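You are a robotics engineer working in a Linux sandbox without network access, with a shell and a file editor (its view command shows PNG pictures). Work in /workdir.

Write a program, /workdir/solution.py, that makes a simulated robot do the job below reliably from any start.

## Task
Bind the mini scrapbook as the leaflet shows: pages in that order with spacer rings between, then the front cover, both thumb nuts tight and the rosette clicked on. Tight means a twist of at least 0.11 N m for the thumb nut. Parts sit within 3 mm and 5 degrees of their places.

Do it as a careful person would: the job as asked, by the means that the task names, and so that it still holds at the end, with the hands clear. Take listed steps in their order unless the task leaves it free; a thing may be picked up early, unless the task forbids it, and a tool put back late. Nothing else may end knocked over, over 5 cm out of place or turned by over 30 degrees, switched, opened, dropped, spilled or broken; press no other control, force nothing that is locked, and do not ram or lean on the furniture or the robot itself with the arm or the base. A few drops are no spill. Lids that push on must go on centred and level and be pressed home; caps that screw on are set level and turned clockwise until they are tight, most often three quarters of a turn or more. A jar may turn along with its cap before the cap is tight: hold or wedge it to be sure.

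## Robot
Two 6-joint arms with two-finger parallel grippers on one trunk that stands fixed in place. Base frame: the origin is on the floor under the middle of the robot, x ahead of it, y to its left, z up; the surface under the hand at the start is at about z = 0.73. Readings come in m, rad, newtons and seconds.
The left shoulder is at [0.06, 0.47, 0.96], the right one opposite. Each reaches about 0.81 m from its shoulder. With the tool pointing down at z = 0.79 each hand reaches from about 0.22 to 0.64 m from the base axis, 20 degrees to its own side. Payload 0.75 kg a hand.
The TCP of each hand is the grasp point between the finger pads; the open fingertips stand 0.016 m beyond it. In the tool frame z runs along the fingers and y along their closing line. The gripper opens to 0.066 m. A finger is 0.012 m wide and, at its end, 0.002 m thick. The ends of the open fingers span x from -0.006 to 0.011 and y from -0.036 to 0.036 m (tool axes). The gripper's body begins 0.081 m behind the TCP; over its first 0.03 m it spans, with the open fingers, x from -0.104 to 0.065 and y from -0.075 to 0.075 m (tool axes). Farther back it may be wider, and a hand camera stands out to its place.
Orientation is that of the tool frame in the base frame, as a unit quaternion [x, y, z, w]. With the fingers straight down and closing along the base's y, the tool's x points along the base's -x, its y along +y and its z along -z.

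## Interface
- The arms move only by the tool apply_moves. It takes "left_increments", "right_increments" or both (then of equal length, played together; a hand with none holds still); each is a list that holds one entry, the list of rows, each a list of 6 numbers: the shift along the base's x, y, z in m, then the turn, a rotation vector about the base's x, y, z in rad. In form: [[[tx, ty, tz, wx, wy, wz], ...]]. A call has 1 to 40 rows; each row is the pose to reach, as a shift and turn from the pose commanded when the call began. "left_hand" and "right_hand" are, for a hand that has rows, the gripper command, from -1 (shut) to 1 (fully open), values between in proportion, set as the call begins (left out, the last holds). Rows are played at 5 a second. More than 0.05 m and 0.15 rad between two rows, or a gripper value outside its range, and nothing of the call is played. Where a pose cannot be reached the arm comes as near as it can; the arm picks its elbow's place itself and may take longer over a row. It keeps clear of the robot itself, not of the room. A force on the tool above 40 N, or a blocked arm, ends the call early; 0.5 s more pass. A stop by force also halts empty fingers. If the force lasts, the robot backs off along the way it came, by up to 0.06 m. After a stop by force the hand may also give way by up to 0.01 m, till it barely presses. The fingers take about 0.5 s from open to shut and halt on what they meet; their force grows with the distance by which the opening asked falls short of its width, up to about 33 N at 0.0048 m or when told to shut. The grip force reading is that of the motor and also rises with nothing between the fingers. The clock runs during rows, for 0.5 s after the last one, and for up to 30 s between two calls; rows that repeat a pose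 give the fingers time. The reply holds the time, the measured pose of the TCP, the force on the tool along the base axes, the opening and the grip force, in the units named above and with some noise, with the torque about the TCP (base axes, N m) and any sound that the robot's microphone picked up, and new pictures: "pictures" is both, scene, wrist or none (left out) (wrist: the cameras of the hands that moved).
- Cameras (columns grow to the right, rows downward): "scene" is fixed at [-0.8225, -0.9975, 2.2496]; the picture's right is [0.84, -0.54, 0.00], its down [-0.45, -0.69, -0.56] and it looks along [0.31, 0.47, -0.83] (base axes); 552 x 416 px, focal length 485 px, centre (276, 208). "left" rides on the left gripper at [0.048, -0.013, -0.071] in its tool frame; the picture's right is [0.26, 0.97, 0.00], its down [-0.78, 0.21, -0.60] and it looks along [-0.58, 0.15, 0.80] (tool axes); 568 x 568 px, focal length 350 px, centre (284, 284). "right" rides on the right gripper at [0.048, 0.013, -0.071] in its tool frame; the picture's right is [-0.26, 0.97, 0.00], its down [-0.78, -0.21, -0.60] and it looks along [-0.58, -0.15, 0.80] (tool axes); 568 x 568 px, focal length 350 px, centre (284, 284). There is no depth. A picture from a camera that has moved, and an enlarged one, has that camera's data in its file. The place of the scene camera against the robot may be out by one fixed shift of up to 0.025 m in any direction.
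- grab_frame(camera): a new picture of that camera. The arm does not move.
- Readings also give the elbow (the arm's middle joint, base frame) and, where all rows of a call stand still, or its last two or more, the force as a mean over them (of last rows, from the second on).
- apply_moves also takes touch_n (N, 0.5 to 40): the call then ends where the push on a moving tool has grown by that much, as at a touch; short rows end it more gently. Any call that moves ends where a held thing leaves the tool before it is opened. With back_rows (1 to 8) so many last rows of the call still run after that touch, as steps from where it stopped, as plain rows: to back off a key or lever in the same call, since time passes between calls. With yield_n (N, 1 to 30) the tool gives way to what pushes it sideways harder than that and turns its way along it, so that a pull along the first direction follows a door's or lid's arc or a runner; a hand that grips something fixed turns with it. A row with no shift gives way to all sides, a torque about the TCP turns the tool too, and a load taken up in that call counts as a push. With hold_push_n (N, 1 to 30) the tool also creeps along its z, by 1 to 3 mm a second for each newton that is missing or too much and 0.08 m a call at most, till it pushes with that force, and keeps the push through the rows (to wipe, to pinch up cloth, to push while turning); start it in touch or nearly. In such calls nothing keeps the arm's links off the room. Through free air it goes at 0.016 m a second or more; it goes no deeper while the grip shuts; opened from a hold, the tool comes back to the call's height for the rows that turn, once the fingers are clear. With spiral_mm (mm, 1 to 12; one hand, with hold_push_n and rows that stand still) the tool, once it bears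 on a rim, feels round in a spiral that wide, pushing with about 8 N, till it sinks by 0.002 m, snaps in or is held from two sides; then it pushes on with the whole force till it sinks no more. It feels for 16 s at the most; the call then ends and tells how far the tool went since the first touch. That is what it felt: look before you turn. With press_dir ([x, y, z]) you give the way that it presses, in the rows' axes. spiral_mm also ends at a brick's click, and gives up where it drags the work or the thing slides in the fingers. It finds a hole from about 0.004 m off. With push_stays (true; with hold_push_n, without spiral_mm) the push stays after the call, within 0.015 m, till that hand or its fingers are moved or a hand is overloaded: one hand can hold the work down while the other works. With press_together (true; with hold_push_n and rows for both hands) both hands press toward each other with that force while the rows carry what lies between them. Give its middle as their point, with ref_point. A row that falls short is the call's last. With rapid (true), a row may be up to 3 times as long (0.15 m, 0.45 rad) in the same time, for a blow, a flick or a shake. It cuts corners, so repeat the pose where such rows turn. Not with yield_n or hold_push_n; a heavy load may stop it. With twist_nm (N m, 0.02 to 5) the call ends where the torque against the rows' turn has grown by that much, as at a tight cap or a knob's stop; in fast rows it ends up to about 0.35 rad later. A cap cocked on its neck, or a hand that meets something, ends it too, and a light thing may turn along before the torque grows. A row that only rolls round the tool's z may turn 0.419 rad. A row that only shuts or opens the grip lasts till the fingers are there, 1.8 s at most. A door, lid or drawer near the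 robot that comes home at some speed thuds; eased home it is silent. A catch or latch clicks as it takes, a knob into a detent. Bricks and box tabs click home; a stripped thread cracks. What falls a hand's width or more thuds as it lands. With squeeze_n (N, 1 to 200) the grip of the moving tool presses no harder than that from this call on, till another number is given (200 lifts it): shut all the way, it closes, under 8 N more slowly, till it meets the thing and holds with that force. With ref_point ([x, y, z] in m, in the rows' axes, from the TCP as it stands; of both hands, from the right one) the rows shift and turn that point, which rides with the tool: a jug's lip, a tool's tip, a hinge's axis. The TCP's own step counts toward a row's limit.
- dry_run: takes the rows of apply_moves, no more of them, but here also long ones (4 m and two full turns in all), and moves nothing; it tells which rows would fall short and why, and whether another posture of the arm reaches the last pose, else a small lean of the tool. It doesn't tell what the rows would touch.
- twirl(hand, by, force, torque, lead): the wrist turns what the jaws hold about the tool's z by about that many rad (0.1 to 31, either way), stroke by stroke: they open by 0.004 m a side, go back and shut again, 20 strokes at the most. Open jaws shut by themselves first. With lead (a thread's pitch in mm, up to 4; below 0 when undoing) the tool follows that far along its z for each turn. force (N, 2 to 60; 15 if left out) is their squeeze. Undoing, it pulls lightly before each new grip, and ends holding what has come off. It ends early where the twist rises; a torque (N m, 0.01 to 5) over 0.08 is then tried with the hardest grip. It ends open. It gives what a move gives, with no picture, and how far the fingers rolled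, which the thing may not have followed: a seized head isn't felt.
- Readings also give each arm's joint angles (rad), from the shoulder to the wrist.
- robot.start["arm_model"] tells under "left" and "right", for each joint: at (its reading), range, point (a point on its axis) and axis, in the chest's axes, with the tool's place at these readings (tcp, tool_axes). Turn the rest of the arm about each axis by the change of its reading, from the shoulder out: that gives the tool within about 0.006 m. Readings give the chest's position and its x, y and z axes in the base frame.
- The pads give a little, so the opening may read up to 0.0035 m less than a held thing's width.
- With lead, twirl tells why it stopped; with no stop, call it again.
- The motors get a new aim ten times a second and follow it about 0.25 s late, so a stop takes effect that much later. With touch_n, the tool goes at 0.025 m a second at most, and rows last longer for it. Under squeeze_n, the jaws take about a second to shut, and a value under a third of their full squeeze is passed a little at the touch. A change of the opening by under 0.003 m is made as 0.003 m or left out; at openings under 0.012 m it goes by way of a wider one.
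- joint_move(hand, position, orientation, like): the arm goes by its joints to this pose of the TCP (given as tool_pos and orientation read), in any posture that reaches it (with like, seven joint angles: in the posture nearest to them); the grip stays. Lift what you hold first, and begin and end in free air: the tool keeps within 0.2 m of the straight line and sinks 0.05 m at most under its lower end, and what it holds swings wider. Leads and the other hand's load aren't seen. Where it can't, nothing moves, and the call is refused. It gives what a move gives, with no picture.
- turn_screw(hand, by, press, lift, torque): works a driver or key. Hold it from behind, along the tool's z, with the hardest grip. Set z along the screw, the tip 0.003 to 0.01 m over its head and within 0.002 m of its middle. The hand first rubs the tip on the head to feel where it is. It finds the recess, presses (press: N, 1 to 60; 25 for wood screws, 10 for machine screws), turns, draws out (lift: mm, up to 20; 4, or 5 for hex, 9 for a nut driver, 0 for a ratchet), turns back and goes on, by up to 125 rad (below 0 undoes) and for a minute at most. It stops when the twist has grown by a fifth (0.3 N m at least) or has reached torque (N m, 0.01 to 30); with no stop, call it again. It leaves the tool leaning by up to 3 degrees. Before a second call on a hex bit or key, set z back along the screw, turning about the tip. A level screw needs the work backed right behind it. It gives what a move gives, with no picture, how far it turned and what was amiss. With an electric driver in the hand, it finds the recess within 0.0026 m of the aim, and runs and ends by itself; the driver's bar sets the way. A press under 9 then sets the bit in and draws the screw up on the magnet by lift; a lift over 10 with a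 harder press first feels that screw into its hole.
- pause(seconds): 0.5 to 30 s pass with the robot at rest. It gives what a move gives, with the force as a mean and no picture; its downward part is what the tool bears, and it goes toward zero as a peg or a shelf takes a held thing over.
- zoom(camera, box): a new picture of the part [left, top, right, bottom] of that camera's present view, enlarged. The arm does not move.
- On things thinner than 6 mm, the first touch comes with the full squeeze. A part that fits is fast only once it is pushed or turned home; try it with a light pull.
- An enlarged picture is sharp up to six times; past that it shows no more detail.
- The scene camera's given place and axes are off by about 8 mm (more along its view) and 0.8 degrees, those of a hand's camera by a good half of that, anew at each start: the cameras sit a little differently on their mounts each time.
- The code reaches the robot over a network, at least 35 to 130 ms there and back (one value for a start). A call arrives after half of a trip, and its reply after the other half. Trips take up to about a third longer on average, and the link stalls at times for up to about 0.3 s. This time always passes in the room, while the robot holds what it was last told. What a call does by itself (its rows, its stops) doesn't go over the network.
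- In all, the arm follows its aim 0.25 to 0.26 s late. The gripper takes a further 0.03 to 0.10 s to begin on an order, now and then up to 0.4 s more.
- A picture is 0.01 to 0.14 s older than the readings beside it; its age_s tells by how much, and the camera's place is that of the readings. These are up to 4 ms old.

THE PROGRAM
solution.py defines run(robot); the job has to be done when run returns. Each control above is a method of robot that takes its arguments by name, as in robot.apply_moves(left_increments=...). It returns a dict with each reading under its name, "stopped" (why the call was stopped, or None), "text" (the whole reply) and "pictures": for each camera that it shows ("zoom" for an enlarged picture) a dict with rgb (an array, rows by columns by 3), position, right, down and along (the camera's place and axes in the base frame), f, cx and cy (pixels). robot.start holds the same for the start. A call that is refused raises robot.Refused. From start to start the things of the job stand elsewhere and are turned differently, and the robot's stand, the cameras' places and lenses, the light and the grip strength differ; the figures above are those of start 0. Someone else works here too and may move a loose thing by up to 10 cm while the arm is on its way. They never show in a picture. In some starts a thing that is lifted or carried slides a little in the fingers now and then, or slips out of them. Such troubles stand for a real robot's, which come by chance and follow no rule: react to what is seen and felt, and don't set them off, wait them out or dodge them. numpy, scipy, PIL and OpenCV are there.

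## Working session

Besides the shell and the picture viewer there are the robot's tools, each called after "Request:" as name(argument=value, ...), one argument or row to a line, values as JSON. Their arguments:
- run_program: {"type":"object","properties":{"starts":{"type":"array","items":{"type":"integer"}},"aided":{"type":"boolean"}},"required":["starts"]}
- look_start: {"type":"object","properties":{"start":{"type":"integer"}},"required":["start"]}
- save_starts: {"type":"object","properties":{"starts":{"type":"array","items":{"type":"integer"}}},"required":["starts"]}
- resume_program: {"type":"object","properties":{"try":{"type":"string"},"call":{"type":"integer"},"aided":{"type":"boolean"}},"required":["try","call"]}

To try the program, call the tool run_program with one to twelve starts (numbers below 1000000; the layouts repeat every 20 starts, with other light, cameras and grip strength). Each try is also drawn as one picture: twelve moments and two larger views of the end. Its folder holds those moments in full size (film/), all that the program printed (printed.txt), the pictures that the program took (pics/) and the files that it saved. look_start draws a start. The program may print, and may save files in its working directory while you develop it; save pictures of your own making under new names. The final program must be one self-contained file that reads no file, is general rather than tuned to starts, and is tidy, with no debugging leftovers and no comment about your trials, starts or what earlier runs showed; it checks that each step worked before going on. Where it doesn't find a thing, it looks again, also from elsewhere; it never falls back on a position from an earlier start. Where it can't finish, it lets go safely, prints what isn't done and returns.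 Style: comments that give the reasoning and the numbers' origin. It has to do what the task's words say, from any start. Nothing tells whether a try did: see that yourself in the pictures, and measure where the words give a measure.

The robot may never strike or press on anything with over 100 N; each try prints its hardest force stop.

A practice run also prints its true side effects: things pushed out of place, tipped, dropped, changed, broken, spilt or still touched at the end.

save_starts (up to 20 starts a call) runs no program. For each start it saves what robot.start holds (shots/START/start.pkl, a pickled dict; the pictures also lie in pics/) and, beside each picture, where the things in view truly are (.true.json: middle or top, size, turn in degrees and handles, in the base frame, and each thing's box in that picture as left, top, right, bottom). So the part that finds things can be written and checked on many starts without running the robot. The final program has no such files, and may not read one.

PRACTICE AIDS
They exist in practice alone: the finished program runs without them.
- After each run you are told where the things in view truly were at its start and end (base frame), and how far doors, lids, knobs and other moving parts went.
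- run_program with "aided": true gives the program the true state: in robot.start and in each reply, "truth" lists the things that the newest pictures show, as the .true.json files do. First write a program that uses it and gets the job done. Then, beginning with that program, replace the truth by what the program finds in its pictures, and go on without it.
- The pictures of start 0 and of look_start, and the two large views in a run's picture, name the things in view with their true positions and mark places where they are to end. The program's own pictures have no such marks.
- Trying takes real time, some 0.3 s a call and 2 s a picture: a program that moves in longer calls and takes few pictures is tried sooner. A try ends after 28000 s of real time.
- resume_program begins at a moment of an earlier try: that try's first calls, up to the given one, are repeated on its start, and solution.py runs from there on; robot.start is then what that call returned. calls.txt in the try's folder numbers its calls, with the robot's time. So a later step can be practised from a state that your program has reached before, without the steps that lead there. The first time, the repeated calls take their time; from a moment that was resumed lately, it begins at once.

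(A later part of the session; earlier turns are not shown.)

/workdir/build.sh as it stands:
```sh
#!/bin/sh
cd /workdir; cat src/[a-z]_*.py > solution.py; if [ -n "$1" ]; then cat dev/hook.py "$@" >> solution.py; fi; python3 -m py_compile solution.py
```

```bash
cd /workdir; sed -n 260,440p src/d_arm.py; cat src/e_job.py
```

```text
            options[self.side + "_increments"] = [np.array(rows).tolist()]
            self.read(self.robot.apply_moves(**options))
            self.command, self.parked = chunk[-1], False
            self.heard += self.reply["text"]
            if self.reply["stopped"] or "out of reach" in self.reply["text"]:
                # Both make the robot take up its present pose as the command.
                self.goal, self.command, self.rising = self.angles, self.angles, False
                return False
        return True

    def follow(self, tools, **options):
        """Moves through true poses of the tool, allowing for the joints' lag."""
        commands = []
        for tool in tools:
            goal = self.calibration.angles(tool, self.goal)
            if abs(goal[SHOULDER] - self.goal[SHOULDER]) > 0.002:
                self.rising = goal[SHOULDER] < self.goal[SHOULDER]
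            self.goal = goal
            sag = (SAG + STICTION * self.rising) * self.kinematics.loads(goal)[0]
            commands.append(goal - sag * np.eye(6)[SHOULDER])
        return self.send(commands, **options)

    def path(self, *stops, step=0.03):
        """Poses from the last aim through the stops. The wrist goes in straight lines,
        which keeps it within reach, and the fingertips' height changes evenly."""
        tools, start = [], self.aim
        for stop in stops:
            turn = rotvec(stop[:3, :3] @ start[:3, :3].T)
            wrists = [apply(end, -WRIST_TO_TCP * EZ) for end in (start, stop)]
            count = 1 + int(max(norm(stop[:3, 3] - start[:3, 3]) / step, norm(turn) / 0.11))
            for share in np.arange(1, count + 1) / count:
                axes = rot(share * turn) @ start[:3, :3]
                at = wrists[0] + share * (wrists[1] - wrists[0]) + WRIST_TO_TCP * axes[:, 2]
                at[2] = start[2, 3] + share * (stop[2, 3] - start[2, 3])
                tools.append(pose(at, axes))
            start = stop
        return tools

    def move(self, *stops, step=0.03, rest=1, **options):
        return self.follow(self.path(*stops, step=step) + [stops[-1]] * rest, **options)

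    def steer(self, point, drop, shift=np.zeros(3), yaw=0.0, **options):
        """One step down. The wrist alone makes the sideways shift of a point of the tool,
        since the big joints stick for several millimetres; it tilts 0.3 degrees per mm."""
        calibration = self.calibration
        command = calibration.angles(raised(calibration.tool(self.command), -drop), self.command)
        tool, axes, points = self.kinematics.chain(self.angles + calibration.errors[ZEROS])
        turn = calibration.base[:3, :3].T
        effect = np.c_[np.cross(axes, apply(tool, point) - points) @ turn[:, :2], axes @ turn[:, 2]]
        command[3:] += np.linalg.lstsq(effect[3:].T, np.r_[shift[:2], yaw], rcond=0.02)[0]
        rows = 1 + int(abs(drop) / (4 * MM))
        done = self.send(np.linspace(self.command, command, rows + 1)[1:], **options)
        self.goal, self.rising = self.angles, False
        return done

    def miss(self, goal, point):
        """How far a point of the tool is from where the goal has it, and the turn about z."""
        tool = self.tool
        return apply(tool, point) - apply(goal, point), rotvec(tool[:3, :3] @ goal[:3, :3].T)[2]

    def descend(self, goal, point, clearance, tolerance, play=0.05, stride=12 * MM):
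        """Brings a point of the tool down through free air to `clearance` over its goal.

        The shoulder has 25 mm of play when it reverses, so the hand only goes down. It
        wavers by 0.7 mm on the way, and more after steering, so it steers by the mean of
        its misses. False if it ends over 1 mm beyond the tolerance.
        """
        mean, count = np.zeros(2), 0
        for _ in range(16):
            shift, yaw = self.miss(goal, point)
            trace('desc', shift, yaw, self)
            mean, count = (count * mean + shift[:2]) / (count + 1), min(count + 1, 2)
            left = shift[2] - clearance
            centred = norm(mean) < tolerance + 0.02 * max(left, 0) and abs(yaw) < play
            if left < (MM if centred else -1.5 * MM):
                break
            if centred:
                moved = self.steer(point, np.clip(0.7 * left, 1.2 * MM, stride))
            else:
                moved = self.steer(point, np.clip(0.35 * left, 0, stride / 2), -0.85 * mean, -0.7 * yaw)
                mean, count = 0.15 * mean, 0.4
            if not moved:
                return False
        return norm(mean) < tolerance + MM and left < 3 * MM

    def sink(self, goal, point, preload, step):
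        """Goes on straight down to the goal; False if something holds the tool up.

        The arm is a spring of about 0.6 N per mm, so the lead of the command, which stops
        growing at `preload`, sets the push.
        """
        lead = 0.0
        for _ in range(20):
            shift, yaw = self.miss(goal, point)
            trace('sink %.1f' % (lead * 1000), shift, yaw, self)
            drop = np.clip(0.75 * shift[2], 1.5 * MM, step)
            if shift[2] < 0.8 * MM or lead > preload or not self.steer(point, drop):
                break
            lead = max(0.9 * lead + drop - (shift[2] - self.miss(goal, point)[0][2]), 0)
        return shift[2] < 0.8 * MM

    def set_width(self, width, **options):
        """A row that stands still lasts until the fingers are there."""
        self.send([self.command] * 2, width, **options)
        self.goal = self.angles

    def swing(self, centre, pad):
        """Joint readings that turn the jaws clockwise about the upright through `centre`.

        The hand has to lean to reach the posts, so the wrist goes round as well. It leans up
        to 11 degrees more at the stroke's ends, which keeps the sticky shoulder still; the
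        pads pivot on the nut by that much.
        """
        leans, stroke = np.linspace(0, 0.7, 15), {}
        for way in (1, -1):
            for count in range(11):
                azimuth, options = self.bearing(centre) + way * count * 0.125, []
                for lean in leans:
                    tool = pose(centre, leaning(azimuth, lean)) @ pose(-pad)
                    if self.reaches(tool, slack=1):
                        options.append(np.r_[self.calibration.angles(tool, self.angles), lean])
                # The more the hand leans, the farther back the shoulder stands.
                back = np.maximum.accumulate([self.angles[SHOULDER] - angles[SHOULDER] for angles in options])
                if not options or count and back[-1] < 0:
                    break
                *stroke[-way * count], lean = (np.interp(0, back, joint) for joint in np.transpose(options))
                if way == 1 and count == 0:
                    leans = np.linspace(max(lean - 0.03, 0), lean + 0.19, 6)
        return np.array([stroke[count] for count in sorted(stroke)])

    def picture(self, points=None):
        """The hand camera's view, enlarged round the given points if that gains anything."""
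        if points is not None:
            pixels = self.lens.project(apply(inv(self.camera), points))
            low, high = pixels.min(0).clip(0), np.minimum(pixels.max(0), self.lens.size)
            # Enlarging shows no more detail past six times.
            side = int(max((high - low).max() + 40, self.lens.size[0] / 6))
            if side < 0.7 * self.lens.size[0]:
                left, top = ((low + high - side) / 2).clip(0, self.lens.size - side).astype(int).tolist()
                reply = self.robot.zoom(camera=self.side, box=[left, top, left + side, top + side])
                return self.view(reply["pictures"]["zoom"])
        return self.view(self.robot.grab_frame(camera=self.side)["pictures"][self.side])

    def view(self, picture):
        if self.grey is None:
            self.grey = mat_colour(picture["rgb"])
        view = View(picture, self.grey)
        margin = 1.2 * MM + 1.5 * np.sqrt(np.diag(self.calibration.covariance)[MOUNT][:3].max())
        for side in (-1, 1):
            corners = np.array([(x + (margin if x > 0 else -margin),
                                 side * (self.width / 2 + y + (margin if y else -margin)),
                                 z + margin * (z > 0)) for x, y, z in FINGER])
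            view.hide(apply(inv(self.calibration.mount), corners))
        return view

    def fit_fingers(self, views):
        """Fits the open fingers in the mean of several views, where all else blurs away."""
        view = View({"rgb": np.mean([view.rgb for view in views], 0), "f": views[0].focal,
                     "cx": views[0].centre[0] + 0.5, "cy": views[0].centre[1] + 0.5}, self.grey)
        mirror = np.array([1, -self.sign, 1]) * MM
        samples = np.concatenate([segment(start * mirror, end * mirror, out, -0.7 * BRIGHTNESS, MM)
                                  for start, end, out in FINGER_OUTLINE])
        mount = self.calibration.mount
        # The mount may be 10 mm off, which is 40 pixels.
        return Fit(view, lambda eye: samples, inv(mount), adjoint(mount) * ERROR_SPREAD[MOUNT],
                   (60, 40, 20, 10, 5, 3))

    def fit_mat(self, view, things):
        camera, spread = self.calibration.spread(self.angles)
        # Three deviations of the view's middle, in pixels, set how far the search goes.
        distance = camera[2, 3] / max(-camera[2, 2], 0.5)
        doubt = 3 * view.focal * norm(spread[:2] / distance + spread[[4, 3]] * [[1], [-1]])
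        reaches = [reach for reach in (20, 14, 10, 7, 5) if reach < 1.5 * doubt] + [4, 3]
        return Fit(view, lambda eye: visible_edges(things, eye), inv(camera),
                   adjoint(camera) @ spread * 2, reaches)


# ---------------------------------------------------------------------------
# The job
# ---------------------------------------------------------------------------
TRAVEL = 0.105      # TCP height at which fingers and load clear the posts by 25 mm
APPROACH = 0.03     # moves end this far above a goal, since they may be 10 mm off
SEEN = 0.6          # share of a thing's edges that a fit must find; absent things get 0.25

# The robot's own platform in its base frame, as it shows in the pictures.
PLATFORM = Thing("platform", "wood")
PLATFORM.boxes = [np.array([(-1, -1, 0), (0.19, 1, 0.835)])]

# How a part may shift between the pads, in the tool's frame and about the pads' point: it
# slides across the camera's line of sight, pivots, and slides along that line.
SLIP = adjoint(pose((3.5 * MM, 0, 0.012), rot(-0.5 * EY))) @ doubts((2, 0.2, 2), (0.5, 4, 0.5))
SLIP = SLIP[:, [0, 4, 2, 1, 3, 5]]

# Where to aim, in mm outward and sideways, at one try after another. A hand that meets
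# something is pushed outward, so it begins a little inward.
TRIES = MM * np.array([(-0.3, 0, 0), (-0.3, 0, 0), (-1.1, 0, 0), (0.6, 0, 0),
                       (-0.3, 0.8, 0), (-0.3, -0.8, 0), (-1.8, 0, 0), (1.3, 0, 0)])


class Unfinished(Exception):
    """A step could not be done."""


class Bench:
    """The two arms, what they know of the kit, and their ways of looking and moving."""

    def __init__(self, robot):
        self.robot = robot
        self.left, self.right = Arm(robot, "left"), Arm(robot, "right")
        self.arms = self.right, self.left
        self.mat, self.back = Mat(), BackCover()
        self.sheets = [Sheet(colour) for colour in SHEET_COLOURS]
        self.rings = [Ring(flat_pose(x, y, RING_STAND_HEIGHT)) for x, y in RING_STANDS]
        self.nuts, self.rosette = [Nut(), Nut()], Rosette()

    def things(self, but=None):
        things = (self.mat, self.back, *self.sheets, *self.rings, *self.nuts, self.rosette)
        return [thing for thing in things if thing.place is not None and thing is not but]

    def other(self, arm):
        return self.left if arm is self.right else self.right

    def nearest(self, point):
        return min(self.arms, key=lambda arm: norm(point - arm.shoulder))

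    def room(self, arm, tool, width, but):
        """The least distance from the hand to the platform or any thing but one."""
        points = apply(tool, hand_points(width))
        PLATFORM.place = arm.calibration.base
        return min(thing.distance(points).min() for thing in (PLATFORM, *self.things(but)))

    def over(self, arm, point, azimuth, lean=0.0):
        """The tool at a point, leaning at least as asked and as far as the reach needs."""
        while lean < MAX_LEAN and not arm.reaches(pose(point, leaning(azimuth, lean))):
            lean += 0.02
        return pose(point, leaning(azimuth, lean))

    def travel(self, arm, goal, height=TRAVEL, **options):
        """Up, across and down, once the other arm is out of the way."""
        if not self.other(arm).parked:
            self.park(self.other(arm))
        return arm.move(*self.arch(arm.aim, goal, height), **options)

    @staticmethod
    def arch(start, goal, height):
        if norm((start - goal)[:3, 3] * (1, 1, 0)) < 0.015:
            height = min(height, max(start[2, 3], goal[2, 3] + 0.015))
        return [raised(end, height - end[2, 3]) for end in (start, goal) if end[2, 3] < height] + [goal]

    def park(self, arm):
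        """Over the arm's own end of the table, well clear of the other's work."""
        goal = arm.calibration.base @ pose((0.33, 0.36 * arm.sign, MAT_HEIGHT + 0.17),
                                           leaning(-0.4 * arm.sign, 0.0))
        for _ in range(3):
            if arm.move(*self.arch(arm.aim, goal, TRAVEL), step=0.045, rest=0):
                break
        arm.parked = True

    def find_kit(self, arm):
        """Looks for the mat from above until the sheets on this side are seen with it."""
        for x, y in ((0.30, 0.2), (0.36, 0.2), (0.26, 0.28), (0.30, 0.12), (0.40, 0.28), (0.24, 0.15)):
            self.travel(arm, pose((x, y * arm.sign, 0.23), leaning(0.0, 0.0)), step=0.045, rest=2)
            arm.grey = None
            view = arm.picture()
            if not arm.calibration.looks:
                fingers = arm.fit_fingers([arm.lens, view])
                if fingers.support < 0.8:
                    continue
                arm.calibration.learn(None, fingers)
            mat = find_mat(view, raised(arm.camera, MAT_HEIGHT))
            places = sheets_on_stands(view, inv(mat) @ raised(arm.camera, MAT_HEIGHT))
            sheets = [sheet for sheet in self.sheets
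                      if sheet.colour in places and places[sheet.colour][1, 3] * arm.sign > 0]
            if len(sheets) >= 2:
                for sheet in sheets:
                    sheet.place = places[sheet.colour]
                arm.calibration.nominal_base = inv(mat)
                fit = arm.fit_mat(view, self.things())
                if fit.support > 0.5:
                    arm.calibration.learn(arm.angles, fit)
                    return
                arm.calibration.nominal_base = pose(-MAT_HEIGHT * EZ)
        raise Unfinished("the kit was not found")

    def survey(self, arm):
        """Learns the arm's errors from the kit, seen from postures like those of the work."""
        for x, y, z, turn, lean in ((-0.04, 0.12, 0.17, 0, 0), (-0.10, 0.22, 0.09, 40, 0),
                                    (-0.10, 0.30, 0.07, 0, 15), (0.05, 0.29, 0.08, -40, 25),
                                    (0.04, 0.20, 0.09, 0, 10), (-0.07, 0.03, 0.10, 0, 0),
                                    (0.01, 0.03, 0.11, -35, 25), (0.01, 0.03, 0.11, 25, 25)):
            point = np.array([x, y * arm.sign, z])
            azimuth = arm.bearing(point) + np.radians(turn) * arm.sign
            self.travel(arm, self.over(arm, point, azimuth, np.radians(lean)), z, step=0.045, rest=2)
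            fit = arm.fit_mat(arm.picture(), self.things())
            if fit.support > 0.5 and fit.count > 60:
                arm.calibration.learn(arm.angles, fit)
        if len(arm.calibration.looks) < 6:
            raise Unfinished(f"the {arm.side} hand's camera does not make out the mat")

    def see(self, arm, view, thing, guess, doubt):
        """Takes up the thing's place if the view shows it near the guess."""
        known, thing.place = thing.place, guess
        place, support = locate(view, arm.camera, thing, self.things(but=thing), doubt)
        trace('see %s %.2f' % (thing.name, support), to_twist(inv(guess) @ place)[:3], tilt_of(place), arm)
        thing.place = place if support > SEEN else known
        return support > SEEN

    def see_posts(self, arm, view):
        """The back cover shifts in the jig's play as things go on."""
        return self.see(arm, view, self.back, pose(JIG), doubts((1.2, 1.2, 0.2), (0.1, 0.1, 0.8)))

    def resting(self, thing, place, eye):
        """Slides a place along the line of sight on to the highest top that would bear it."""
        tops = [(other.place[2, 3] + high[2], other) for other in self.things(but=thing)
                if isinstance(other, Sheet) for _, high in other.boxes]
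        for height, other in sorted(tops, key=lambda top: -top[0]):
            point = place[:3, 3] + (eye - place[:3, 3]) * height / eye[2]
            if other.distance(point) < MM:
                return pose(point, place[:3, :3])
        return place

    def search(self, thing):
        """Looks over the whole mat for a part, beginning where it was last known to be."""
        last = np.array([-0.075, 0, 0]) if thing.place is None else thing.place[:3, 3]
        thing.place = None
        spots = [np.array([x, y, 0.0]) for x in (-0.06, 0.08) for y in (-0.3, -0.15, 0.0, 0.15, 0.3)]
        spots.sort(key=lambda spot: norm(spot - last))
        for turn, spot in product((0, 0.9), [last * (1, 1, 0)] + spots):
            arm = self.nearest(spot) if not turn or abs(spot[1]) > 0.1 else self.other(self.nearest(spot))
            azimuth = arm.bearing(spot) - turn * arm.sign * (abs(spot[1]) > 0.1)
            point = spot + rot(azimuth * EZ) @ (-0.02, 0, 0.16)
            self.travel(arm, self.over(arm, point, azimuth), step=0.045, rest=2, width=OPENING)
            if self.recognise(arm, thing):
                return
        raise Unfinished(f"the {thing.name} is nowhere to be seen")

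    def recognise(self, arm, thing):
        """Tries the patches of the thing's colour in view for its shape, enlarged."""
        twins = [other for other in self.things() if other.name == thing.name]
        guesses = [self.resting(thing, place, arm.camera[:3, 3])
                   for place in likely_places(arm.picture(), arm.camera, thing)]
        guesses = [guess for guess in guesses if not any(
            other.distance(apply(guess, 3 * MM * EZ)) < 5 * MM for other in twins)]
        guesses.sort(key=lambda guess: self.mat.distance(guess[:3, 3]) < 5 * MM)
        for guess in guesses[:5]:
            view = arm.picture(thing.corners(guess))
            for lift in (0, 6 * MM):    # on the mat, or on a stand
                eye = arm.camera[:3, 3]
                lifted = pose((eye - guess[:3, 3]) * lift / eye[2]) @ guess
                if self.see(arm, view, thing, lifted, doubts((2.5, 2.5, 2), (3, 3, 3))):
                    if all(other.distance(apply(thing.place, 3 * MM * EZ)) > 3 * MM for other in twins):
                        return True
                    thing.place = None
        return False
```

```bash
cd /workdir; cat src/f_work.py src/z_run.py dev/hook.py dev/x6.py
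```

```text
class Job(Bench):
    def plan(self, part):
        """The arm, and its grip in the part's frame, that lean least and have room."""
        options = []
        for arm in self.arms:
            if isinstance(part, Sheet):
                pairs = [(0, part.place, part.seat)]
            else:
                # A round part is taken and brought from whichever side suits.
                seat = flat_pose(*part.seat[:3, 3], arm.bearing(part.seat[:3, 3]) - 0.1 * arm.sign)
                pairs = [(turn, flat_pose(*part.place[:3, 3], arm.bearing(part.place[:3, 3]) + turn), seat)
                         for turn in np.arange(-1.5, 1.6, 0.25)]
            for turn, place, seat in pairs:
                for lean in np.arange(0.1, MAX_LEAN, 0.02):
                    grip = part.grip(arm.sign, lean)
                    tools = [end @ grip for end in (place, seat)]
                    if all(arm.reaches(raised(tool, height)) for tool in tools
                           for height in (0, TRAVEL - tool[2, 3])):
                        opening = part.width + 0.6 * (part.opening - part.width)
                        cramped = max(1 - self.room(arm, tools[0], opening, part) / 0.008, 0)
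                        cost = lean + 0.05 * abs(turn) + cramped + 0.02 * self.other(arm).parked
                        options.append((cost, arm, grip, place, seat))
                        break
        for _, arm, grip, place, seat in sorted(options, key=lambda option: option[0]):
            if arm.can_take(place @ grip) and arm.can_take(seat @ grip):
                part.place, part.slot = place, inv(part.carrier.place) @ seat
                return arm, grip
        raise Unfinished(f"the {part.name} lies out of reach")

    def pick(self, part):
        """Finds the part, takes it and lifts it; gives the arm that has it."""
        for attempt in range(8):
            if part.place is None:
                self.search(part)
            arm, grip = self.plan(part)
            planned = part.place
            self.travel(arm, raised(planned @ grip, APPROACH), step=0.04, width=part.opening)
            view = arm.picture(part.corners(planned))
            tilts = 3 if attempt else 1
            if not self.see(arm, view, part, planned, doubts((2.5, 2.5, 0.5 * tilts), (tilts, tilts, 3))):
                self.search(part)
                continue
            if not isinstance(part, Sheet):
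                part.place = flat_pose(*part.place[:3, 3], yaw_of(planned))
            # The wrist alone steers only a few millimetres.
            if norm((part.place @ grip - planned @ grip)[:3, 3]) > 4 * MM:
                continue
            point, _ = part.hold(arm.sign)
            if not arm.descend(part.place @ grip, apply(inv(grip), point), 0.5 * MM, 1.2 * MM):
                continue
            arm.set_width(0, squeeze_n=part.squeeze)
            # The jaws centre what they close on.
            held = inv(arm.tool) @ part.place
            arm.load, arm.held = part, pose(-apply(held, point)[1] * EY) @ held
            if arm.holding:
                arm.move(raised(arm.tool, APPROACH), step=0.01, rest=0)
            if arm.holding:
                self.origin, part.place = part.place, None
                return arm
            self.release(arm)
            arm.move(raised(arm.tool, max(TRAVEL / 2 - arm.tool[2, 3], 0.01)), step=0.015)
        raise Unfinished(f"the {part.name} could not be picked up")

    def release(self, arm):
        arm.set_width(min(arm.load.width + 0.012, OPENING))
        arm.load = None

    def see_load(self, arm):
        """Measures the part in the hand, which may have slid, and the pin that it goes on."""
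        part = arm.load
        tips = [apply(part.seat, part.key + part.lead_in * EZ)] if part is self.rosette else \
            apply(self.back.place, HOLES + POST_TOP * EZ)
        view = arm.picture(np.vstack([part.corners(arm.tool @ arm.held), tips]))
        seen = self.see(arm, view, part, arm.tool @ arm.held, adjoint(inv(arm.held)) @ SLIP)
        if seen:
            arm.held = inv(arm.tool) @ part.place
        part.place = arm.tool @ arm.held
        if part.carrier is self.back:
            self.see_posts(arm, view)
        else:
            self.see(arm, view, part.carrier, part.carrier.place, doubts((1, 1, 0.5), (0.3, 0.3, 1)))
        part.place = None
        return seen

    def seating(self, arm, height):
        """The tool's pose that has its load that high over the seat, as level as reach allows."""
        part = arm.load
        tool = raised(part.seat, height) @ inv(arm.held)
        pivot = pose(apply(tool @ arm.held, part.key))
        for _ in range(30):
            lean = np.pi - tilt_of(tool)
            if lean < MAX_LEAN + 0.03 and arm.reaches(raised(tool, APPROACH), slack=0.015):
                break
            way = -1 if lean < MAX_LEAN else 1
            tool = pivot @ pose(turn=rot(0.02 * way * tool[:3, 1])) @ inv(pivot) @ tool
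        return tool

    def thread(self, arm):
        """Brings the part in the hand on to its pin; False if it is lost or will not go."""
        part, unseen = arm.load, 0
        for offset in TRIES:
            top = self.seating(arm, part.lead_in)
            self.travel(arm, raised(top, 0.022), max(top[2, 3] + 0.035, TRAVEL), step=0.04)
            if not arm.holding:
                return False
            unseen += not self.see_load(arm)
            hover, top = top, self.seating(arm, part.lead_in)
            # A ring binds on the post from about 10 degrees on.
            if unseen > 2 or tilt_of(top @ arm.held) > np.radians(9):
                return False
            if norm((top - hover)[:2, 3]) > 4 * MM or norm(rotvec(top[:3, :3] @ hover[:3, :3].T)) > 0.06:
                continue
            top = pose(rot(arm.bearing(top[:3, 3]) * EZ) @ offset) @ top
            key = apply(arm.held, part.key)
            play = 0.02 if isinstance(part, Sheet) else 1
            if not arm.descend(top, key, 2.5 * MM, 0.6 * MM, play, 6 * MM):
                continue
            arm.sink(raised(top, -part.entry), key, 4.5 * MM, 4 * MM)
            # The hand also sinks if the part gives way in it, so the part itself is measured.
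            if arm.holding:
                self.see_load(arm)
                miss = apply(arm.tool @ arm.held, part.key) - apply(part.seat, part.key)
                trace('in', miss - part.lead_in * EZ, 0, arm)
                if miss[2] < part.lead_in - part.entry / 2 and norm(miss[:2]) < 3 * MM:
                    return True
        return False

    def put_down(self, arm):
        """Lays the load on the mat, or a sheet back where it came from."""
        part, place = arm.load, self.origin
        if not isinstance(part, Sheet):
            spots = plan_points((-0.1, -0.28), (0.11, 0.29), 0.0, 0.02).reshape(-1, 3)
            room = np.min([thing.distance(spots) for thing in self.things()], axis=0)
            spot = min(spots[room > min(0.03, 0.9 * room.max())], key=lambda spot: norm(spot - place[:3, 3]))
            place = flat_pose(*spot, yaw_of(place))
        tool = place @ part.grip(arm.sign, np.pi - tilt_of(arm.tool))
        lowest = min(part.corners(tool @ arm.held)[:, 2].min() - place[2, 3],
                     apply(tool, hand_points(part.width))[:, 2].min())
        tool = raised(tool, 2 * MM - lowest)
        self.travel(arm, raised(tool, APPROACH))
        arm.sink(tool, np.zeros(3), 5 * MM, 10 * MM)
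        self.release(arm)
        arm.move(raised(arm.tool, APPROACH), step=0.012)
        part.place = place

    def lower(self, arm):
        """Takes a threaded sheet or ring down the posts and lets it go; gives the tool's pose."""
        part, key = arm.load, apply(arm.held, arm.load.key)
        if isinstance(part, Sheet):
            # The first page has only 1 mm of play between the jig's blocks, 6 mm above its seat.
            tool = self.seating(arm, 2.5 * MM)
            if part.lead_in > 0.02:
                arm.sink(raised(tool, 12 * MM), key, 8 * MM, 12 * MM)
            arm.descend(tool, arm.held[:3, 3], 0, 0.6 * MM, 0.03, 5 * MM)
        else:
            # A ring slides down the last 25 mm by itself.
            tool = self.seating(arm, min(0.025, part.lead_in - 7 * MM))
            arm.sink(tool, key, 8 * MM, 12 * MM)
        self.release(arm)
        return tool

    def seated(self, arm, part, tilt=np.radians(2.5)):
        """Lifts the hand off the book and looks; None if the part is not there at all."""
        tool, seat = arm.tool, part.seat
        above = raised(tool, TRAVEL - tool[2, 3])
        # The camera looks ahead, so the hand backs off to see a sheet that lies under it.
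        back = 0.06 if isinstance(part, Sheet) and arm is self.right else 0.0
        arm.move(raised(tool, min(0.03, TRAVEL - tool[2, 3])), step=0.012, rest=0) if tool[2, 3] < 0.07 else None
        arm.move(above, pose(-back * EY) @ above, step=0.03, rest=2)
        view = arm.picture(np.vstack([part.corners(seat), apply(self.back.place, HOLES + POST_TOP * EZ)]))
        seen = self.see(arm, view, part, seat, doubts((1.5, 1.5, 2), (2, 2, 1.5))[:, [2, 0, 1, 3, 4, 5]])
        self.see_posts(arm, view)
        if not seen:
            return None
        miss = part.place[:3, 3] - seat[:3, 3]
        return norm(miss[:2]) < 3.5 * MM and miss[2] < 2 * MM and tilt_of(part.place) < tilt

    def stack(self, part):
        """Puts a sheet or a ring on the posts."""
        for _ in range(5):
            arm = self.pick(part)
            if self.thread(arm):
                tool = self.lower(arm)
            elif arm.holding:
                self.put_down(arm)
                continue
            else:
                self.release(arm)
                tool, part.place = None, self.origin
                if norm((arm.tool - part.seat)[:2, 3]) > 0.06:
                    continue
            for _ in range(3):
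                seated = self.seated(arm, part, np.radians(2.5 if isinstance(part, Sheet) else 8))
                if seated:
                    return
                if seated is None or tool is None:
                    break
                self.square(arm, part, tool)
        raise Unfinished(f"the {part.name} would not go on the posts")

    def square(self, arm, part, tool):
        """Closes the jaws once more on a part that hangs, which centres it over its seat."""
        self.travel(arm, raised(tool, APPROACH), width=min(part.width + 0.012, OPENING))
        arm.descend(tool, apply(inv(tool), part.seat[:3, 3]), 0, 0.5 * MM, 0.02, 8 * MM)
        arm.set_width(0, squeeze_n=part.squeeze)
        arm.load = part
        self.release(arm)

    def mount(self, part):
        """Gets a nut or the rosette started on its pin; gives the arm, which still holds it."""
        for _ in range(5):
            arm = self.pick(part)
            if self.thread(arm):
                return arm
            if arm.holding:
                self.put_down(arm)
            else:
                self.release(arm)
                part.place = self.origin
        raise Unfinished(f"the {part.name} would not go on")

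    def prepare(self):
        for arm in self.arms:
            arm.take_over()
        for arm in self.arms:
            self.find_kit(arm)
            self.survey(arm)

    def steps(self):
        """The parts in the leaflet's order, each with its seat."""
        # Of the two ways to share the posts, the one whose longer reach is shorter.
        holes = min((HOLES, HOLES[::-1]), key=lambda holes: max(
            norm(JIG + hole - arm.shoulder) for arm, hole in zip(self.arms, holes)))
        height, rings = SHEET, sorted(self.rings, key=lambda ring: ring.place[0, 3])
        for sheet in self.sheets:
            first = self.nearest(sheet.place[:3, 3]) if sheet.place is not None else self.right
            yield sheet.assign(self.back, height * EZ, POST_TOP)
            height += SHEET
            if not sheet.is_cover:
                for arm in (first, self.other(first)):
                    ring = next(ring for ring in rings if ring.carrier is None
                                and self.nearest(ring.place[:3, 3]) is arm)
                    yield ring.assign(self.back, holes[self.arms.index(arm)] + height * EZ, POST_TOP)
                height += RING
        for nut, hole in zip(self.nuts, HOLES[::-1]):
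            yield nut.assign(self.back, hole + height * EZ, POST_TOP)
        yield self.rosette.assign(self.sheets[-1], STUD, SHEET + STUD_HEIGHT)


import pickle, time, sys, types, traceback
np.set_printoptions(precision=1, suppress=True, linewidth=200)
LOG=open('log.txt','w',buffering=1); NOW=[0.0]; SEENT={}; NP=[0]
def log(*a): print('%6.1f'%NOW[0],*a,file=LOG)
def trace(tag, shift, turn, arm): log('  ',arm.side[0], tag, shift*1000, '%.1f'%np.degrees(turn), arm.force if tag[:3]!='see' else '')
def err(arm, goal=None):
    g = arm.aim if goal is None else goal; t = arm.tool
    return np.r_[(t[:3,3]-g[:3,3])*1000, np.degrees(rotvec(t[:3,:3]@g[:3,:3].T))]
def save(job, name):
    r = job.robot; job.robot = job.left.robot = job.right.robot = None
    pickle.dump(job, open(name, 'wb')); job.robot = job.left.robot = job.right.robot = r
def truth(rep):
    T = rep.get('truth') or []; T = T if isinstance(T, list) else T['things']
    return [(t['name'].split()[-1], t['centre'], t.get('yaw'), t.get('tilt')) for t in T if 'centre' in t]
_m = sys.modules['sol'] = types.ModuleType('sol')
for _k, _v in list(globals().items()):
    if isinstance(_v, type) and _v.__module__ == __name__: _v.__module__ = 'sol'; setattr(_m, _k, _v)
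def load_job(robot, name):
    job = pickle.load(open(name, 'rb')); job.robot = job.left.robot = job.right.robot = robot; return job
_learn = Calibration.learn
def learn(self, angles, fit):
    before = None if angles is None else self.tool(angles)
    _learn(self, angles, fit)
    if angles is not None: log('look sup %.2f n %d shift' % (fit.support, fit.count), (self.tool(angles)[:3,3]-before[:3,3])*1000)
Calibration.learn = learn
_read = Arm.read
def read(self, reply):
    _read(self, reply); NOW[0]=reply['time_s']
    for l in reply.get('text','').split('\n'):
        if not l.startswith(('time_s','left_','right_','chest')) and l.strip() and reply is not self.robot.start: log('TEXT', l[:260])
Arm.read = read
_view = Arm.view
def view(self, picture):
    v=_view(self,picture); NP[0]+=1
    ok,jpg=cv2.imencode('.jpg',v.rgb[...,::-1],[cv2.IMWRITE_JPEG_QUALITY,97])
    pickle.dump(dict(side=self.side,jpg=jpg,f=v.focal,c=v.centre,angles=self.angles,tool=self.tool,cam=self.camera,width=self.width,grey=self.grey,held=getattr(self,'held',None),t=NOW[0]),open('views.pkl','ab'))
    log('PIC',NP[0]-1); return v
Arm.view=view
class Spy:
    def __init__(s,r): s.r=r; s.start=r.start; s.Refused=r.Refused; s.last=[]
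    def __getattr__(s,k):
        f=getattr(s.r,k)
        def g(**kw):
            rep=f(**kw)
            if k in('grab_frame','zoom'):
                s.last=T=truth(rep)
                new=[t for t in T if t[0] in('page','ring','cover','nut','rosette','board','leaflet') and (t[0],tuple(t[1]),t[2],t[3]) not in SEENT]
                for t in new: SEENT[t[0],tuple(t[1]),t[2],t[3]]=1
                if new: log('TRUTH',' '.join('%s(%d,%d,%d|%d|%d)'%(t[0],*np.round(np.array(t[1])*1e3),t[2] or 0,t[3] or 0) for t in new))
            return rep
        return g
def wrap(cls,name):
    f=getattr(cls,name)
    def g(self,*a,**k):
        log('>',name,*[getattr(x,'name',getattr(x,'side','')) for x in a]); r=f(self,*a,**k)
        if name=='plan': log('  plan',r[0].side,'lean %.0f'%(180-np.degrees(tilt_of(r[1]))),'at',a[0].place[:3,3]*1e3,'yaw %.0f'%np.degrees(yaw_of(a[0].place)))
        elif name in('thread','seated','tighten','click'): log('<',name,r)
        return r
    setattr(cls,name,g)
for _n in ('plan','pick','thread','put_down','lower','seated','square','search','stack','mount','release','screw','tighten','click'):
    if hasattr(Job,_n): wrap(Job,_n)
_sw=Arm.set_width
def sw(self,w,**k): _sw(self,w,**k); log('  width %.1f -> %.1f force %.1f'%(w*1e3,self.width*1e3,self.reply[self.side+'_grasp_force']))
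Arm.set_width=sw
def run(robot):
    robot=Spy(robot); job=Job(robot)
    try:
        job.prepare(); save(job,'job0.pkl')
        for k,part in enumerate(job.steps()):
            if isinstance(part,Nut): break
            job.stack(part)
    except Exception: log(traceback.format_exc()); print(traceback.format_exc()[-600:])
    for a in job.arms: job.park(a)
    save(job,'job.pkl'); print('parts',k)
```

```bash
cd /workdir; ./build.sh dev/x6.py
```

```text
(no output)
```

Request:
run_program(
  starts=[0,6,1],
  aided=true,
)

```text
start 0: the program ran to its end; ended at 606 s after 561 calls; force stops 0; side effects: none; picture: runs/024_start0/film.png
truly, at the start (base frame, m): photo page middle [0.433, -0.22, 0.759], turned -90.0 degrees; spacer ring middle [0.333, 0.3, 0.757], turned -90.0 degrees; spacer ring middle [0.333, -0.34, 0.757], turned -90.0 degrees; photo page middle [0.533, 0.17, 0.759], turned -90.0 degrees; spacer ring middle [0.383, 0.3, 0.757], turned -90.0 degrees; spacer ring middle [0.383, -0.34, 0.757], turned -90.0 degrees; photo page middle [0.333, -0.22, 0.759], turned -90.0 degrees; spacer ring middle [0.433, -0.34, 0.757], turned -90.0 degrees; photo page middle [0.333, 0.17, 0.759], turned -90.0 degrees; spacer ring middle [0.483, -0.34, 0.757], turned -90.0 degrees; photo page middle [0.533, -0.22, 0.759], turned -90.0 degrees; spacer ring middle [0.533, -0.34, 0.757], turned -90.0 degrees; front cover middle [0.433, 0.17, 0.758], turned -90.0 degrees; thumb nut middle [0.358, 0.045, 0.753], turned 90.0 degrees; thumb nut middle [0.34, -0.013, 0.753], turned 114.0 degrees; snap rosette middle [0.358, -0.082, 0.757], turned 90.0 degrees
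truly, at the end (base frame, m): photo page middle [0.478, -0.024, 0.755], turned -90.0 degrees; photo page middle [0.477, -0.024, 0.764], turned -90.0 degrees; photo page middle [0.477, -0.024, 0.773], turned -90.0 degrees; photo page middle [0.478, -0.024, 0.782], turned -90.0 degrees; photo page middle [0.477, -0.025, 0.791], turned -90.0 degrees; spacer ring middle [0.496, 0.032, 0.793], turned -120.0 degrees; spacer ring middle [0.457, 0.031, 0.793], turned -53.0 degrees; front cover middle [0.477, -0.024, 0.799], turned -90.0 degrees; snap rosette middle [0.358, -0.082, 0.757], turned 90.0 degrees; binding board middle [0.433, -0.02, 0.744], turned -90.0 degrees; back cover middle [0.477, -0.025, 0.778], turned -90.0 degrees; pink baby t-shirt middle [0.66, -0.566, 0.752], its own corners (two of the hem, then the upper outer ends) [[0.707, -0.593, 0.732], [0.647, -0.623, 0.732], [0.612, -0.595, 0.731], [0.738, -0.499, 0.731]], the middle of its top edge [0.631, -0.573, 0.76], 28% lying open
parts 16

start 6: the program ran to its end; ended at 189 s after 168 calls; force stops 0; side effects: none; picture: runs/024_start6/film.png
truly, at the start (base frame, m): photo page middle [0.483, -0.27, 0.759], turned -90.0 degrees; spacer ring middle [0.383, 0.25, 0.757], turned -90.0 degrees; spacer ring middle [0.383, -0.39, 0.757], turned -90.0 degrees; photo page middle [0.583, 0.12, 0.759], turned -90.0 degrees; spacer ring middle [0.433, -0.39, 0.757], turned -90.0 degrees; photo page middle [0.383, -0.27, 0.759], turned -90.0 degrees; spacer ring middle [0.483, -0.39, 0.757], turned -90.0 degrees; photo page middle [0.383, 0.12, 0.759], turned -90.0 degrees; spacer ring middle [0.533, 0.25, 0.757], turned -90.0 degrees; spacer ring middle [0.533, -0.39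, 0.757], turned -90.0 degrees; photo page middle [0.583, -0.27, 0.759], turned -90.0 degrees; spacer ring middle [0.583, 0.25, 0.757], turned -90.0 degrees; spacer ring middle [0.583, -0.39, 0.757], turned -90.0 degrees; front cover middle [0.483, 0.12, 0.758], turned -90.0 degrees; thumb nut middle [0.391, 0.008, 0.753], turned 1.0 degrees; thumb nut middle [0.408, -0.065, 0.753], turned 90.0 degrees
truly, at the end (base frame, m): photo page middle [0.528, -0.075, 0.755], turned -90.0 degrees; spacer ring middle [0.509, -0.018, 0.757], turned -75.0 degrees; spacer ring middle [0.546, -0.018, 0.757], turned -21.0 degrees; photo page middle [0.583, 0.12, 0.759], turned -90.0 degrees; spacer ring middle [0.433, -0.39, 0.757], turned -90.0 degrees; photo page middle [0.383, -0.269, 0.759], turned -90.0 degrees; spacer ring middle [0.483, -0.39, 0.757], turned -90.0 degrees; photo page middle [0.383, 0.121, 0.759], turned -90.0 degrees; spacer ring middle [0.533, -0.39, 0.757], turned -90.0 degrees; photo page middle [0.583, -0.27, 0.759], turned -90.0 degrees; spacer ring middle [0.583, -0.39, 0.757], turned -90.0 degrees; front cover middle [0.483, 0.12, 0.758], turned -90.0 degrees; snap rosette middle [0.408, -0.132, 0.757], turned 90.0 degrees; binding board middle [0.483, -0.07, 0.744], turned -90.0 degrees; back cover middle [0.528, -0.075, 0.778], turned -90.0 degrees
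de','')) for x in a]); r=f(self,*a,**k)
                                                                          ~^^^^^^^^^^^^^
  File "solution.py", line 1271, in pick
    arm, grip = self.plan(part)
                ~~~~~~~~~^^^^^^
  File "solution.py", line 1540, in g
    log('>',name,*[getattr(x,'name',getattr(x,'side','')) for x in a]); r=f(self,*a,**k)
                                                                          ~^^^^^^^^^^^^^
  File "solution.py", line 1264, in plan
    raise Unfinished(f"the {part.name} lies out of reach")
sol.Unfinished: the yellow page lies out of reach

parts 3

start 1: the program ran to its end; ended at 591 s after 531 calls; force stops 0; side effects: none; picture: runs/024_start1/film.png
truly, at the start (base frame, m): photo page middle [0.383, -0.27, 0.759], turned -90.0 degrees; spacer ring middle [0.283, -0.39, 0.757], turned -90.0 degrees; photo page middle [0.483, 0.12, 0.759], turned -90.0 degrees; spacer ring middle [0.333, -0.39, 0.757], turned -90.0 degrees; photo page middle [0.283, -0.27, 0.759], turned -90.0 degrees; spacer ring middle [0.383, 0.25, 0.757], turned -90.0 degrees; spacer ring middle [0.383, -0.39, 0.757], turned -90.0 degrees; photo page middle [0.283, 0.12, 0.759], turned -90.0 degrees; spacer ring middle [0.433, 0.25, 0.757], turned -90.0 degrees; spacer ring middle [0.433, -0.39, 0.757], turned -90.0 degrees; photo page middle [0.483, -0.27, 0.759], turned -90.0 degrees; spacer ring middle [0.483, -0.39, 0.757], turned -90.0 degrees; front cover middle [0.383, 0.12, 0.758], turned -90.0 degrees; thumb nut middle [0.308, -0.005, 0.753], turned 90.0 degrees; snap rosette middle [0.29, -0.14, 0.757], turned -81.0 degrees; back cover middle [0.428, -0.075, 0.778], turned -90.0 degrees
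truly, at the end (base frame, m): photo page middle [0.428, -0.075, 0.755], turned -89.0 degrees; photo page middle [0.428, -0.075, 0.764], turned -90.0 degrees; photo page middle [0.427, -0.074, 0.773], turned -89.0 degrees; photo page middle [0.428, -0.074, 0.782], turned -89.0 degrees; photo page middle [0.427, -0.075, 0.791], turned -89.0 degrees; spacer ring middle [0.408, -0.019, 0.793], turned -126.0 degrees; spacer ring middle [0.445, -0.019, 0.793], turned -48.0 degrees; front cover middle [0.427, -0.075, 0.799], turned -89.0 degrees; snap rosette middle [0.29, -0.14, 0.757], turned -81.0 degrees; binding board middle [0.383, -0.07, 0.744], turned -90.0 degrees; back cover middle [0.428, -0.075, 0.778], turned -89.0 degrees; pink baby t-shirt middle [0.61, -0.616, 0.752], its own corners (two of the hem, then the upper outer ends) [[0.657, -0.643, 0.732], [0.597, -0.673, 0.732], [0.562, -0.645, 0.731], [0.688, -0.549, 0.731]], the middle of its top edge [0.581, -0.623, 0.76], 28% lying open; mini scrapbook leaflet middle [0.672, -0.135, 0.863], turned -84.0 degrees
parts 16
```

```bash
cd /workdir; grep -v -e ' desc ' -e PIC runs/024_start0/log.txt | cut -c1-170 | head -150
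```

```text
   3.9 TEXT left joints allow a turn about the tool's z of: [2.967, -2.967]
   5.3 TEXT right joints allow a turn about the tool's z of: [2.094, -3.84]
   5.3 TRUTH page(433,-220,759|-90|0) ring(333,300,757|-90|0) ring(333,-340,757|-90|0) page(533,170,759|-90|0) ring(383,300,757|-90|0) ring(383,-340,757|-90|0) page(333,-
   5.3 look sup 0.91 n 488 shift [ 3.6 -5.3 -0.8]
   8.9 TEXT right joints allow a turn about the tool's z of: [2.967, -2.967]
   8.9 TRUTH ring(533,300,757|-90|0) board(433,-20,744|-90|0) cover(478,-25,778|-90|0) leaflet(743,-128,863|-82|0)
   8.9 look sup 0.88 n 547 shift [ 2.9 -3.4  0.4]
  11.8 TEXT right joints allow a turn about the tool's z of: [2.269, -3.665]
  11.8 look sup 0.94 n 509 shift [-0.3 -0.5  0.2]
  14.3 TEXT right joints allow a turn about the tool's z of: [2.967, -3.142]
  14.3 look sup 0.92 n 521 shift [ 0.2  0.1 -0.3]
  16.9 TEXT right joints allow a turn about the tool's z of: [4.189, -1.745]
  16.9 look sup 0.92 n 316 shift [0.  0.2 0.1]
  19.5 TEXT right joints allow a turn about the tool's z of: [2.967, -2.967]
  19.5 look sup 0.96 n 204 shift [ 0.  0. -0.]
  21.9 TEXT right joints allow a turn about the tool's z of: [2.967, -2.967]
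  21.9 TRUTH ring(433,300,757|-90|0) ring(483,300,757|-90|0)
  21.9 look sup 0.93 n 525 shift [-0.4  0.  -0.3]
  24.5 TEXT right joints allow a turn about the tool's z of: [3.84, -2.094]
  24.5 look sup 0.86 n 533 shift [-0.1  0.1  0. ]
  27.7 TEXT right joints allow a turn about the tool's z of: [2.269, -3.665]
  27.7 look sup 0.88 n 215 shift [-0. -0. -0.]
  30.1 TEXT right joints allow a turn about the tool's z of: [2.967, -2.967]
  31.9 TEXT left joints allow a turn about the tool's z of: [3.84, -2.094]
  31.9 look sup 0.95 n 631 shift [-3.7  5.1  0.8]
  35.6 TEXT left joints allow a turn about the tool's z of: [2.967, -2.967]
  35.6 look sup 0.88 n 619 shift [-0.2 -0.6 -0.5]
  38.3 TEXT left joints allow a turn about the tool's z of: [3.665, -2.269]
  38.3 look sup 0.97 n 490 shift [-0.7 -0.5 -0.5]
  40.9 TEXT left joints allow a turn about the tool's z of: [2.967, -2.967]
  40.9 look sup 0.91 n 457 shift [ 0.2 -0.3 -0.3]
  43.5 TEXT left joints allow a turn about the tool's z of: [1.745, -4.189]
  43.5 look sup 0.90 n 442 shift [ 0.   1.2 -0.1]
  46.2 TEXT left joints allow a turn about the tool's z of: [2.967, -2.967]
  46.2 look sup 0.93 n 210 shift [ 0.   0.1 -0. ]
  48.5 TEXT left joints allow a turn about the tool's z of: [2.967, -2.967]
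  48.5 look sup 0.88 n 569 shift [-0.4  0.   0.1]
  51.4 TEXT left joints allow a turn about the tool's z of: [2.094, -3.84]
  51.4 look sup 0.89 n 691 shift [ 0.  -0.  -0.1]
  54.7 TEXT left joints allow a turn about the tool's z of: [3.665, -2.269]
  54.7 look sup 0.93 n 271 shift [ 0.   0.1 -0. ]
  54.7 > stack pink page
  54.7 > pick pink page
  54.7 > plan pink page
  54.7   plan right lean 24 at [   0. -200.    7.] yaw 0
  57.4 TEXT left joints allow a turn about the tool's z of: [2.967, -2.967]
  60.8 TEXT right joints allow a turn about the tool's z of: [4.538, -1.571]
  60.8    r see pink page 1.00 [ 0.4  0.1 -0.5] 0.1 
  61.9 TEXT right joints allow a turn about the tool's z of: [4.538, -1.571]
  63.3 TEXT right joints allow a turn about the tool's z of: [4.538, -1.571]
  64.5 TEXT right joints allow a turn about the tool's z of: [4.538, -1.396]
  65.3 TEXT right joints allow a turn about the tool's z of: [4.538, -1.396]
  66.2 TEXT right joints allow a turn about the tool's z of: [4.538, -1.396]
  67.0 TEXT right joints allow a turn about the tool's z of: [4.538, -1.396]
  67.8 TEXT right joints allow a turn about the tool's z of: [4.538, -1.396]
  69.2 TEXT right joints allow a turn about the tool's z of: [4.538, -1.396]
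  69.2   width 0.0 -> 57.2 force 18.2
  70.6 TEXT right joints allow a turn about the tool's z of: [4.538, -1.571]
  70.6 > thread right
  73.0 TEXT right joints allow a turn about the tool's z of: [3.84, -2.094]
  73.0 TRUTH page(477,-28,837|-91|0) page(333,-219,759|-90|0) page(333,171,759|-90|0)
  73.0    r see pink page 0.91 [-0.6 -0.6 -0.2] 0.6 
  73.0    r see back cover 0.00 [-0.  0. -0.] 0.0 
  74.0 TEXT right joints allow a turn about the tool's z of: [3.84, -2.094]
  74.8 TEXT right joints allow a turn about the tool's z of: [3.84, -2.094]
  75.6 TEXT right joints allow a turn about the tool's z of: [3.84, -2.094]
  76.6 TEXT right joints allow a turn about the tool's z of: [3.84, -2.094]
  77.5 TEXT right joints allow a turn about the tool's z of: [3.84, -2.094]
  78.5 TEXT right joints allow a turn about the tool's z of: [3.84, -2.094]
  78.5    r sink 0.0 [ 0.4 -0.7  7.6] -0.3 [-13.  -12.7   1.5]
  79.5 TEXT right joints allow a turn about the tool's z of: [3.84, -2.094]
  79.5    r sink 0.6 [-0.2 -1.3  4.2] -0.3 [-10.1  -8.5   1.6]
  80.4 TEXT right joints allow a turn about the tool's z of: [3.84, -2.094]
  80.4    r sink 2.9 [ 0.6 -0.8  3.4] -0.3 [-6.5 -6.9  3.7]
  81.2 TEXT right joints allow a turn about the tool's z of: [3.84, -2.094]
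  81.2    r sink 0.9 [-0.1 -0.7 -0.9] -0.3 [-8.  -6.7  2.3]
  81.2 TRUTH page(477,-26,807|-90|0)
  81.2    r see pink page 0.87 [ 0. -0.  0.] 0.3 
  81.2    r see back cover 0.86 [ 0.1 -0.7 -0. ] 0.0 
  81.2    r in [-0.4 -0.2 -5.7] 0.0 [-8.  -6.7  2.3]
  81.2 < thread True
  81.2 > lower right
  81.2    r sink 0.0 [-0.4 -0.2 36.8] -0.2 [-8.  -6.7  2.3]
  82.7 TEXT right joints allow a turn about the tool's z of: [4.014, -2.094]
  82.7    r sink 2.3 [ 0.5 -0.3 27.1] -0.1 [4.4 3.1 2.2]
  84.1 TEXT right joints allow a turn about the tool's z of: [4.014, -2.094]
  84.1    r sink 0.7 [-0.5 -0.1 13.7] -0.3 [1.3 0.3 4. ]
  85.3 TEXT right joints allow a turn about the tool's z of: [4.014, -2.094]
  85.3    r sink 2.6 [-0.2 -0.   5.4] -0.3 [2.1 1.9 2.8]
  86.3 TEXT right joints allow a turn about the tool's z of: [4.014, -2.094]
  86.3    r sink 3.3 [-1.1  0.2  2.2] -0.2 [2.6 2.6 3.4]
  87.1 TEXT right joints allow a turn about the tool's z of: [4.014, -2.094]
  87.1    r sink 2.5 [-1.   0.2  0.1] -0.2 [3.9 2.3 3. ]
  88.0 TEXT right joints allow a turn about the tool's z of: [4.014, -2.094]
  88.8 TEXT right joints allow a turn about the tool's z of: [4.014, -2.094]
  89.6 TEXT right joints allow a turn about the tool's z of: [4.014, -2.094]
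  90.5 TEXT right joints allow a turn about the tool's z of: [4.014, -2.094]
  91.2 TEXT right joints allow a turn about the tool's z of: [4.014, -2.094]
  91.2 > release right
  93.3 TEXT right joints allow a turn about the tool's z of: [4.014, -2.094]
  93.3   width 66.0 -> 66.0 force 0.1
  93.3 > seated right pink page 
  94.7 TEXT right joints allow a turn about the tool's z of: [4.014, -2.094]
  96.7 TEXT right joints allow a turn about the tool's z of: [4.014, -1.92]
  96.7 TRUTH page(478,-25,755|-90|0)
  96.7    r see pink page 0.92 [ 0.4  0.1 -1. ] 0.1 
  96.7    r see back cover 0.94 [ 0.3 -1.  -0.3] 0.1 
  96.7 < seated True
  96.7 > stack spacer ring
  96.7 > pick spacer ring
  96.7 > plan spacer ring
  96.7   plan right lean 21 at [-100. -320.    6.] yaw -18
 101.8 TEXT right joints allow a turn about the tool's z of: [1.396, -4.712]
 101.8    r see spacer ring 0.97 [-0.2  0.2  0.2] 0.2 
 102.9 TEXT right joints allow a turn about the tool's z of: [1.396, -4.712]
 104.3 TEXT right joints allow a turn about the tool's z of: [1.222, -4.887]
 105.5 TEXT right joints allow a turn about the tool's z of: [1.047, -4.887]
 106.3 TEXT right joints allow a turn about the tool's z of: [1.047, -4.887]
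 107.1 TEXT right joints allow a turn about the tool's z of: [1.047, -4.887]
 108.3 TEXT right joints allow a turn about the tool's z of: [1.047, -4.887]
 108.3   width 0.0 -> 12.8 force 33.3
 109.7 TEXT right joints allow a turn about the tool's z of: [1.396, -4.712]
 109.7 > thread right
 113.5 TEXT right joints allow a turn about the tool's z of: [3.142, -2.967]
 113.5 TRUTH ring(458,26,836|-10|0)
 113.5    r see spacer ring 0.94 [-1.   0.1  0.2] 0.1 
 113.5    r see back cover 0.96 [-0.2 -0.4 -0.1] 0.0 
 114.5 TEXT right joints allow a turn about the tool's z of: [3.142, -2.967]
 115.5 TEXT right joints allow a turn about the tool's z of: [3.142, -2.967]
 116.3 TEXT right joints allow a turn about the tool's z of: [3.142, -2.967]
 117.1 TEXT right joints allow a turn about the tool's z of: [3.142, -2.967]
 118.1 TEXT right joints allow a turn about the tool's z of: [3.142, -2.967]
 118.8 TEXT right joints allow a turn about the tool's z of: [3.142, -2.967]
 119.7 TEXT right joints allow a turn about the tool's z of: [3.142, -2.967]
 120.5 TEXT right joints allow a turn about the tool's z of: [3.142, -2.967]
 120.5    r sink 0.0 [-0.3 -0.1  8.3] -0.2 [0.1 0.7 3.2]
 121.5 TEXT right joints allow a turn about the tool's z of: [3.142, -2.967]
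 121.5    r sink 1.2 [0.1 0.  5.5] -0.2 [0.5 1.5 4.2]
 122.5 TEXT right joints allow a turn about the tool's z of: [3.142, -2.967]
 122.5    r sink 1.2 [-0.6 -0.6  1.6] -0.2 [2.4 2.5 3. ]
 123.3 TEXT right joints allow a turn about the tool's z of: [3.142, -2.967]
 123.3    r sink 0.0 [-0.7 -0.7 -1. ] -0.2 [-1.2 -0.1  3.7]
 123.3 TRUTH ring(458,30,805|-10|1)
 123.3    r see spacer ring 0.92 [-0.1  0.   0. ] 1.0 
 123.3    r see back cover 0.85 [-0.3 -0.4 -0.1] 0.0 
 123.3    r in [-0.6 -0.9 -6. ] 0.0 [-1.2 -0.1  3.7]
 123.3 < thread True
 123.3 > lower right
 123.3    r sink 0.0 [-0.6 -0.9 23. ] -0.4 [-1.2 -0.1  3.7]
 125.0 TEXT right joints allow a turn about the tool's z of: [3.142, -2.967]
```

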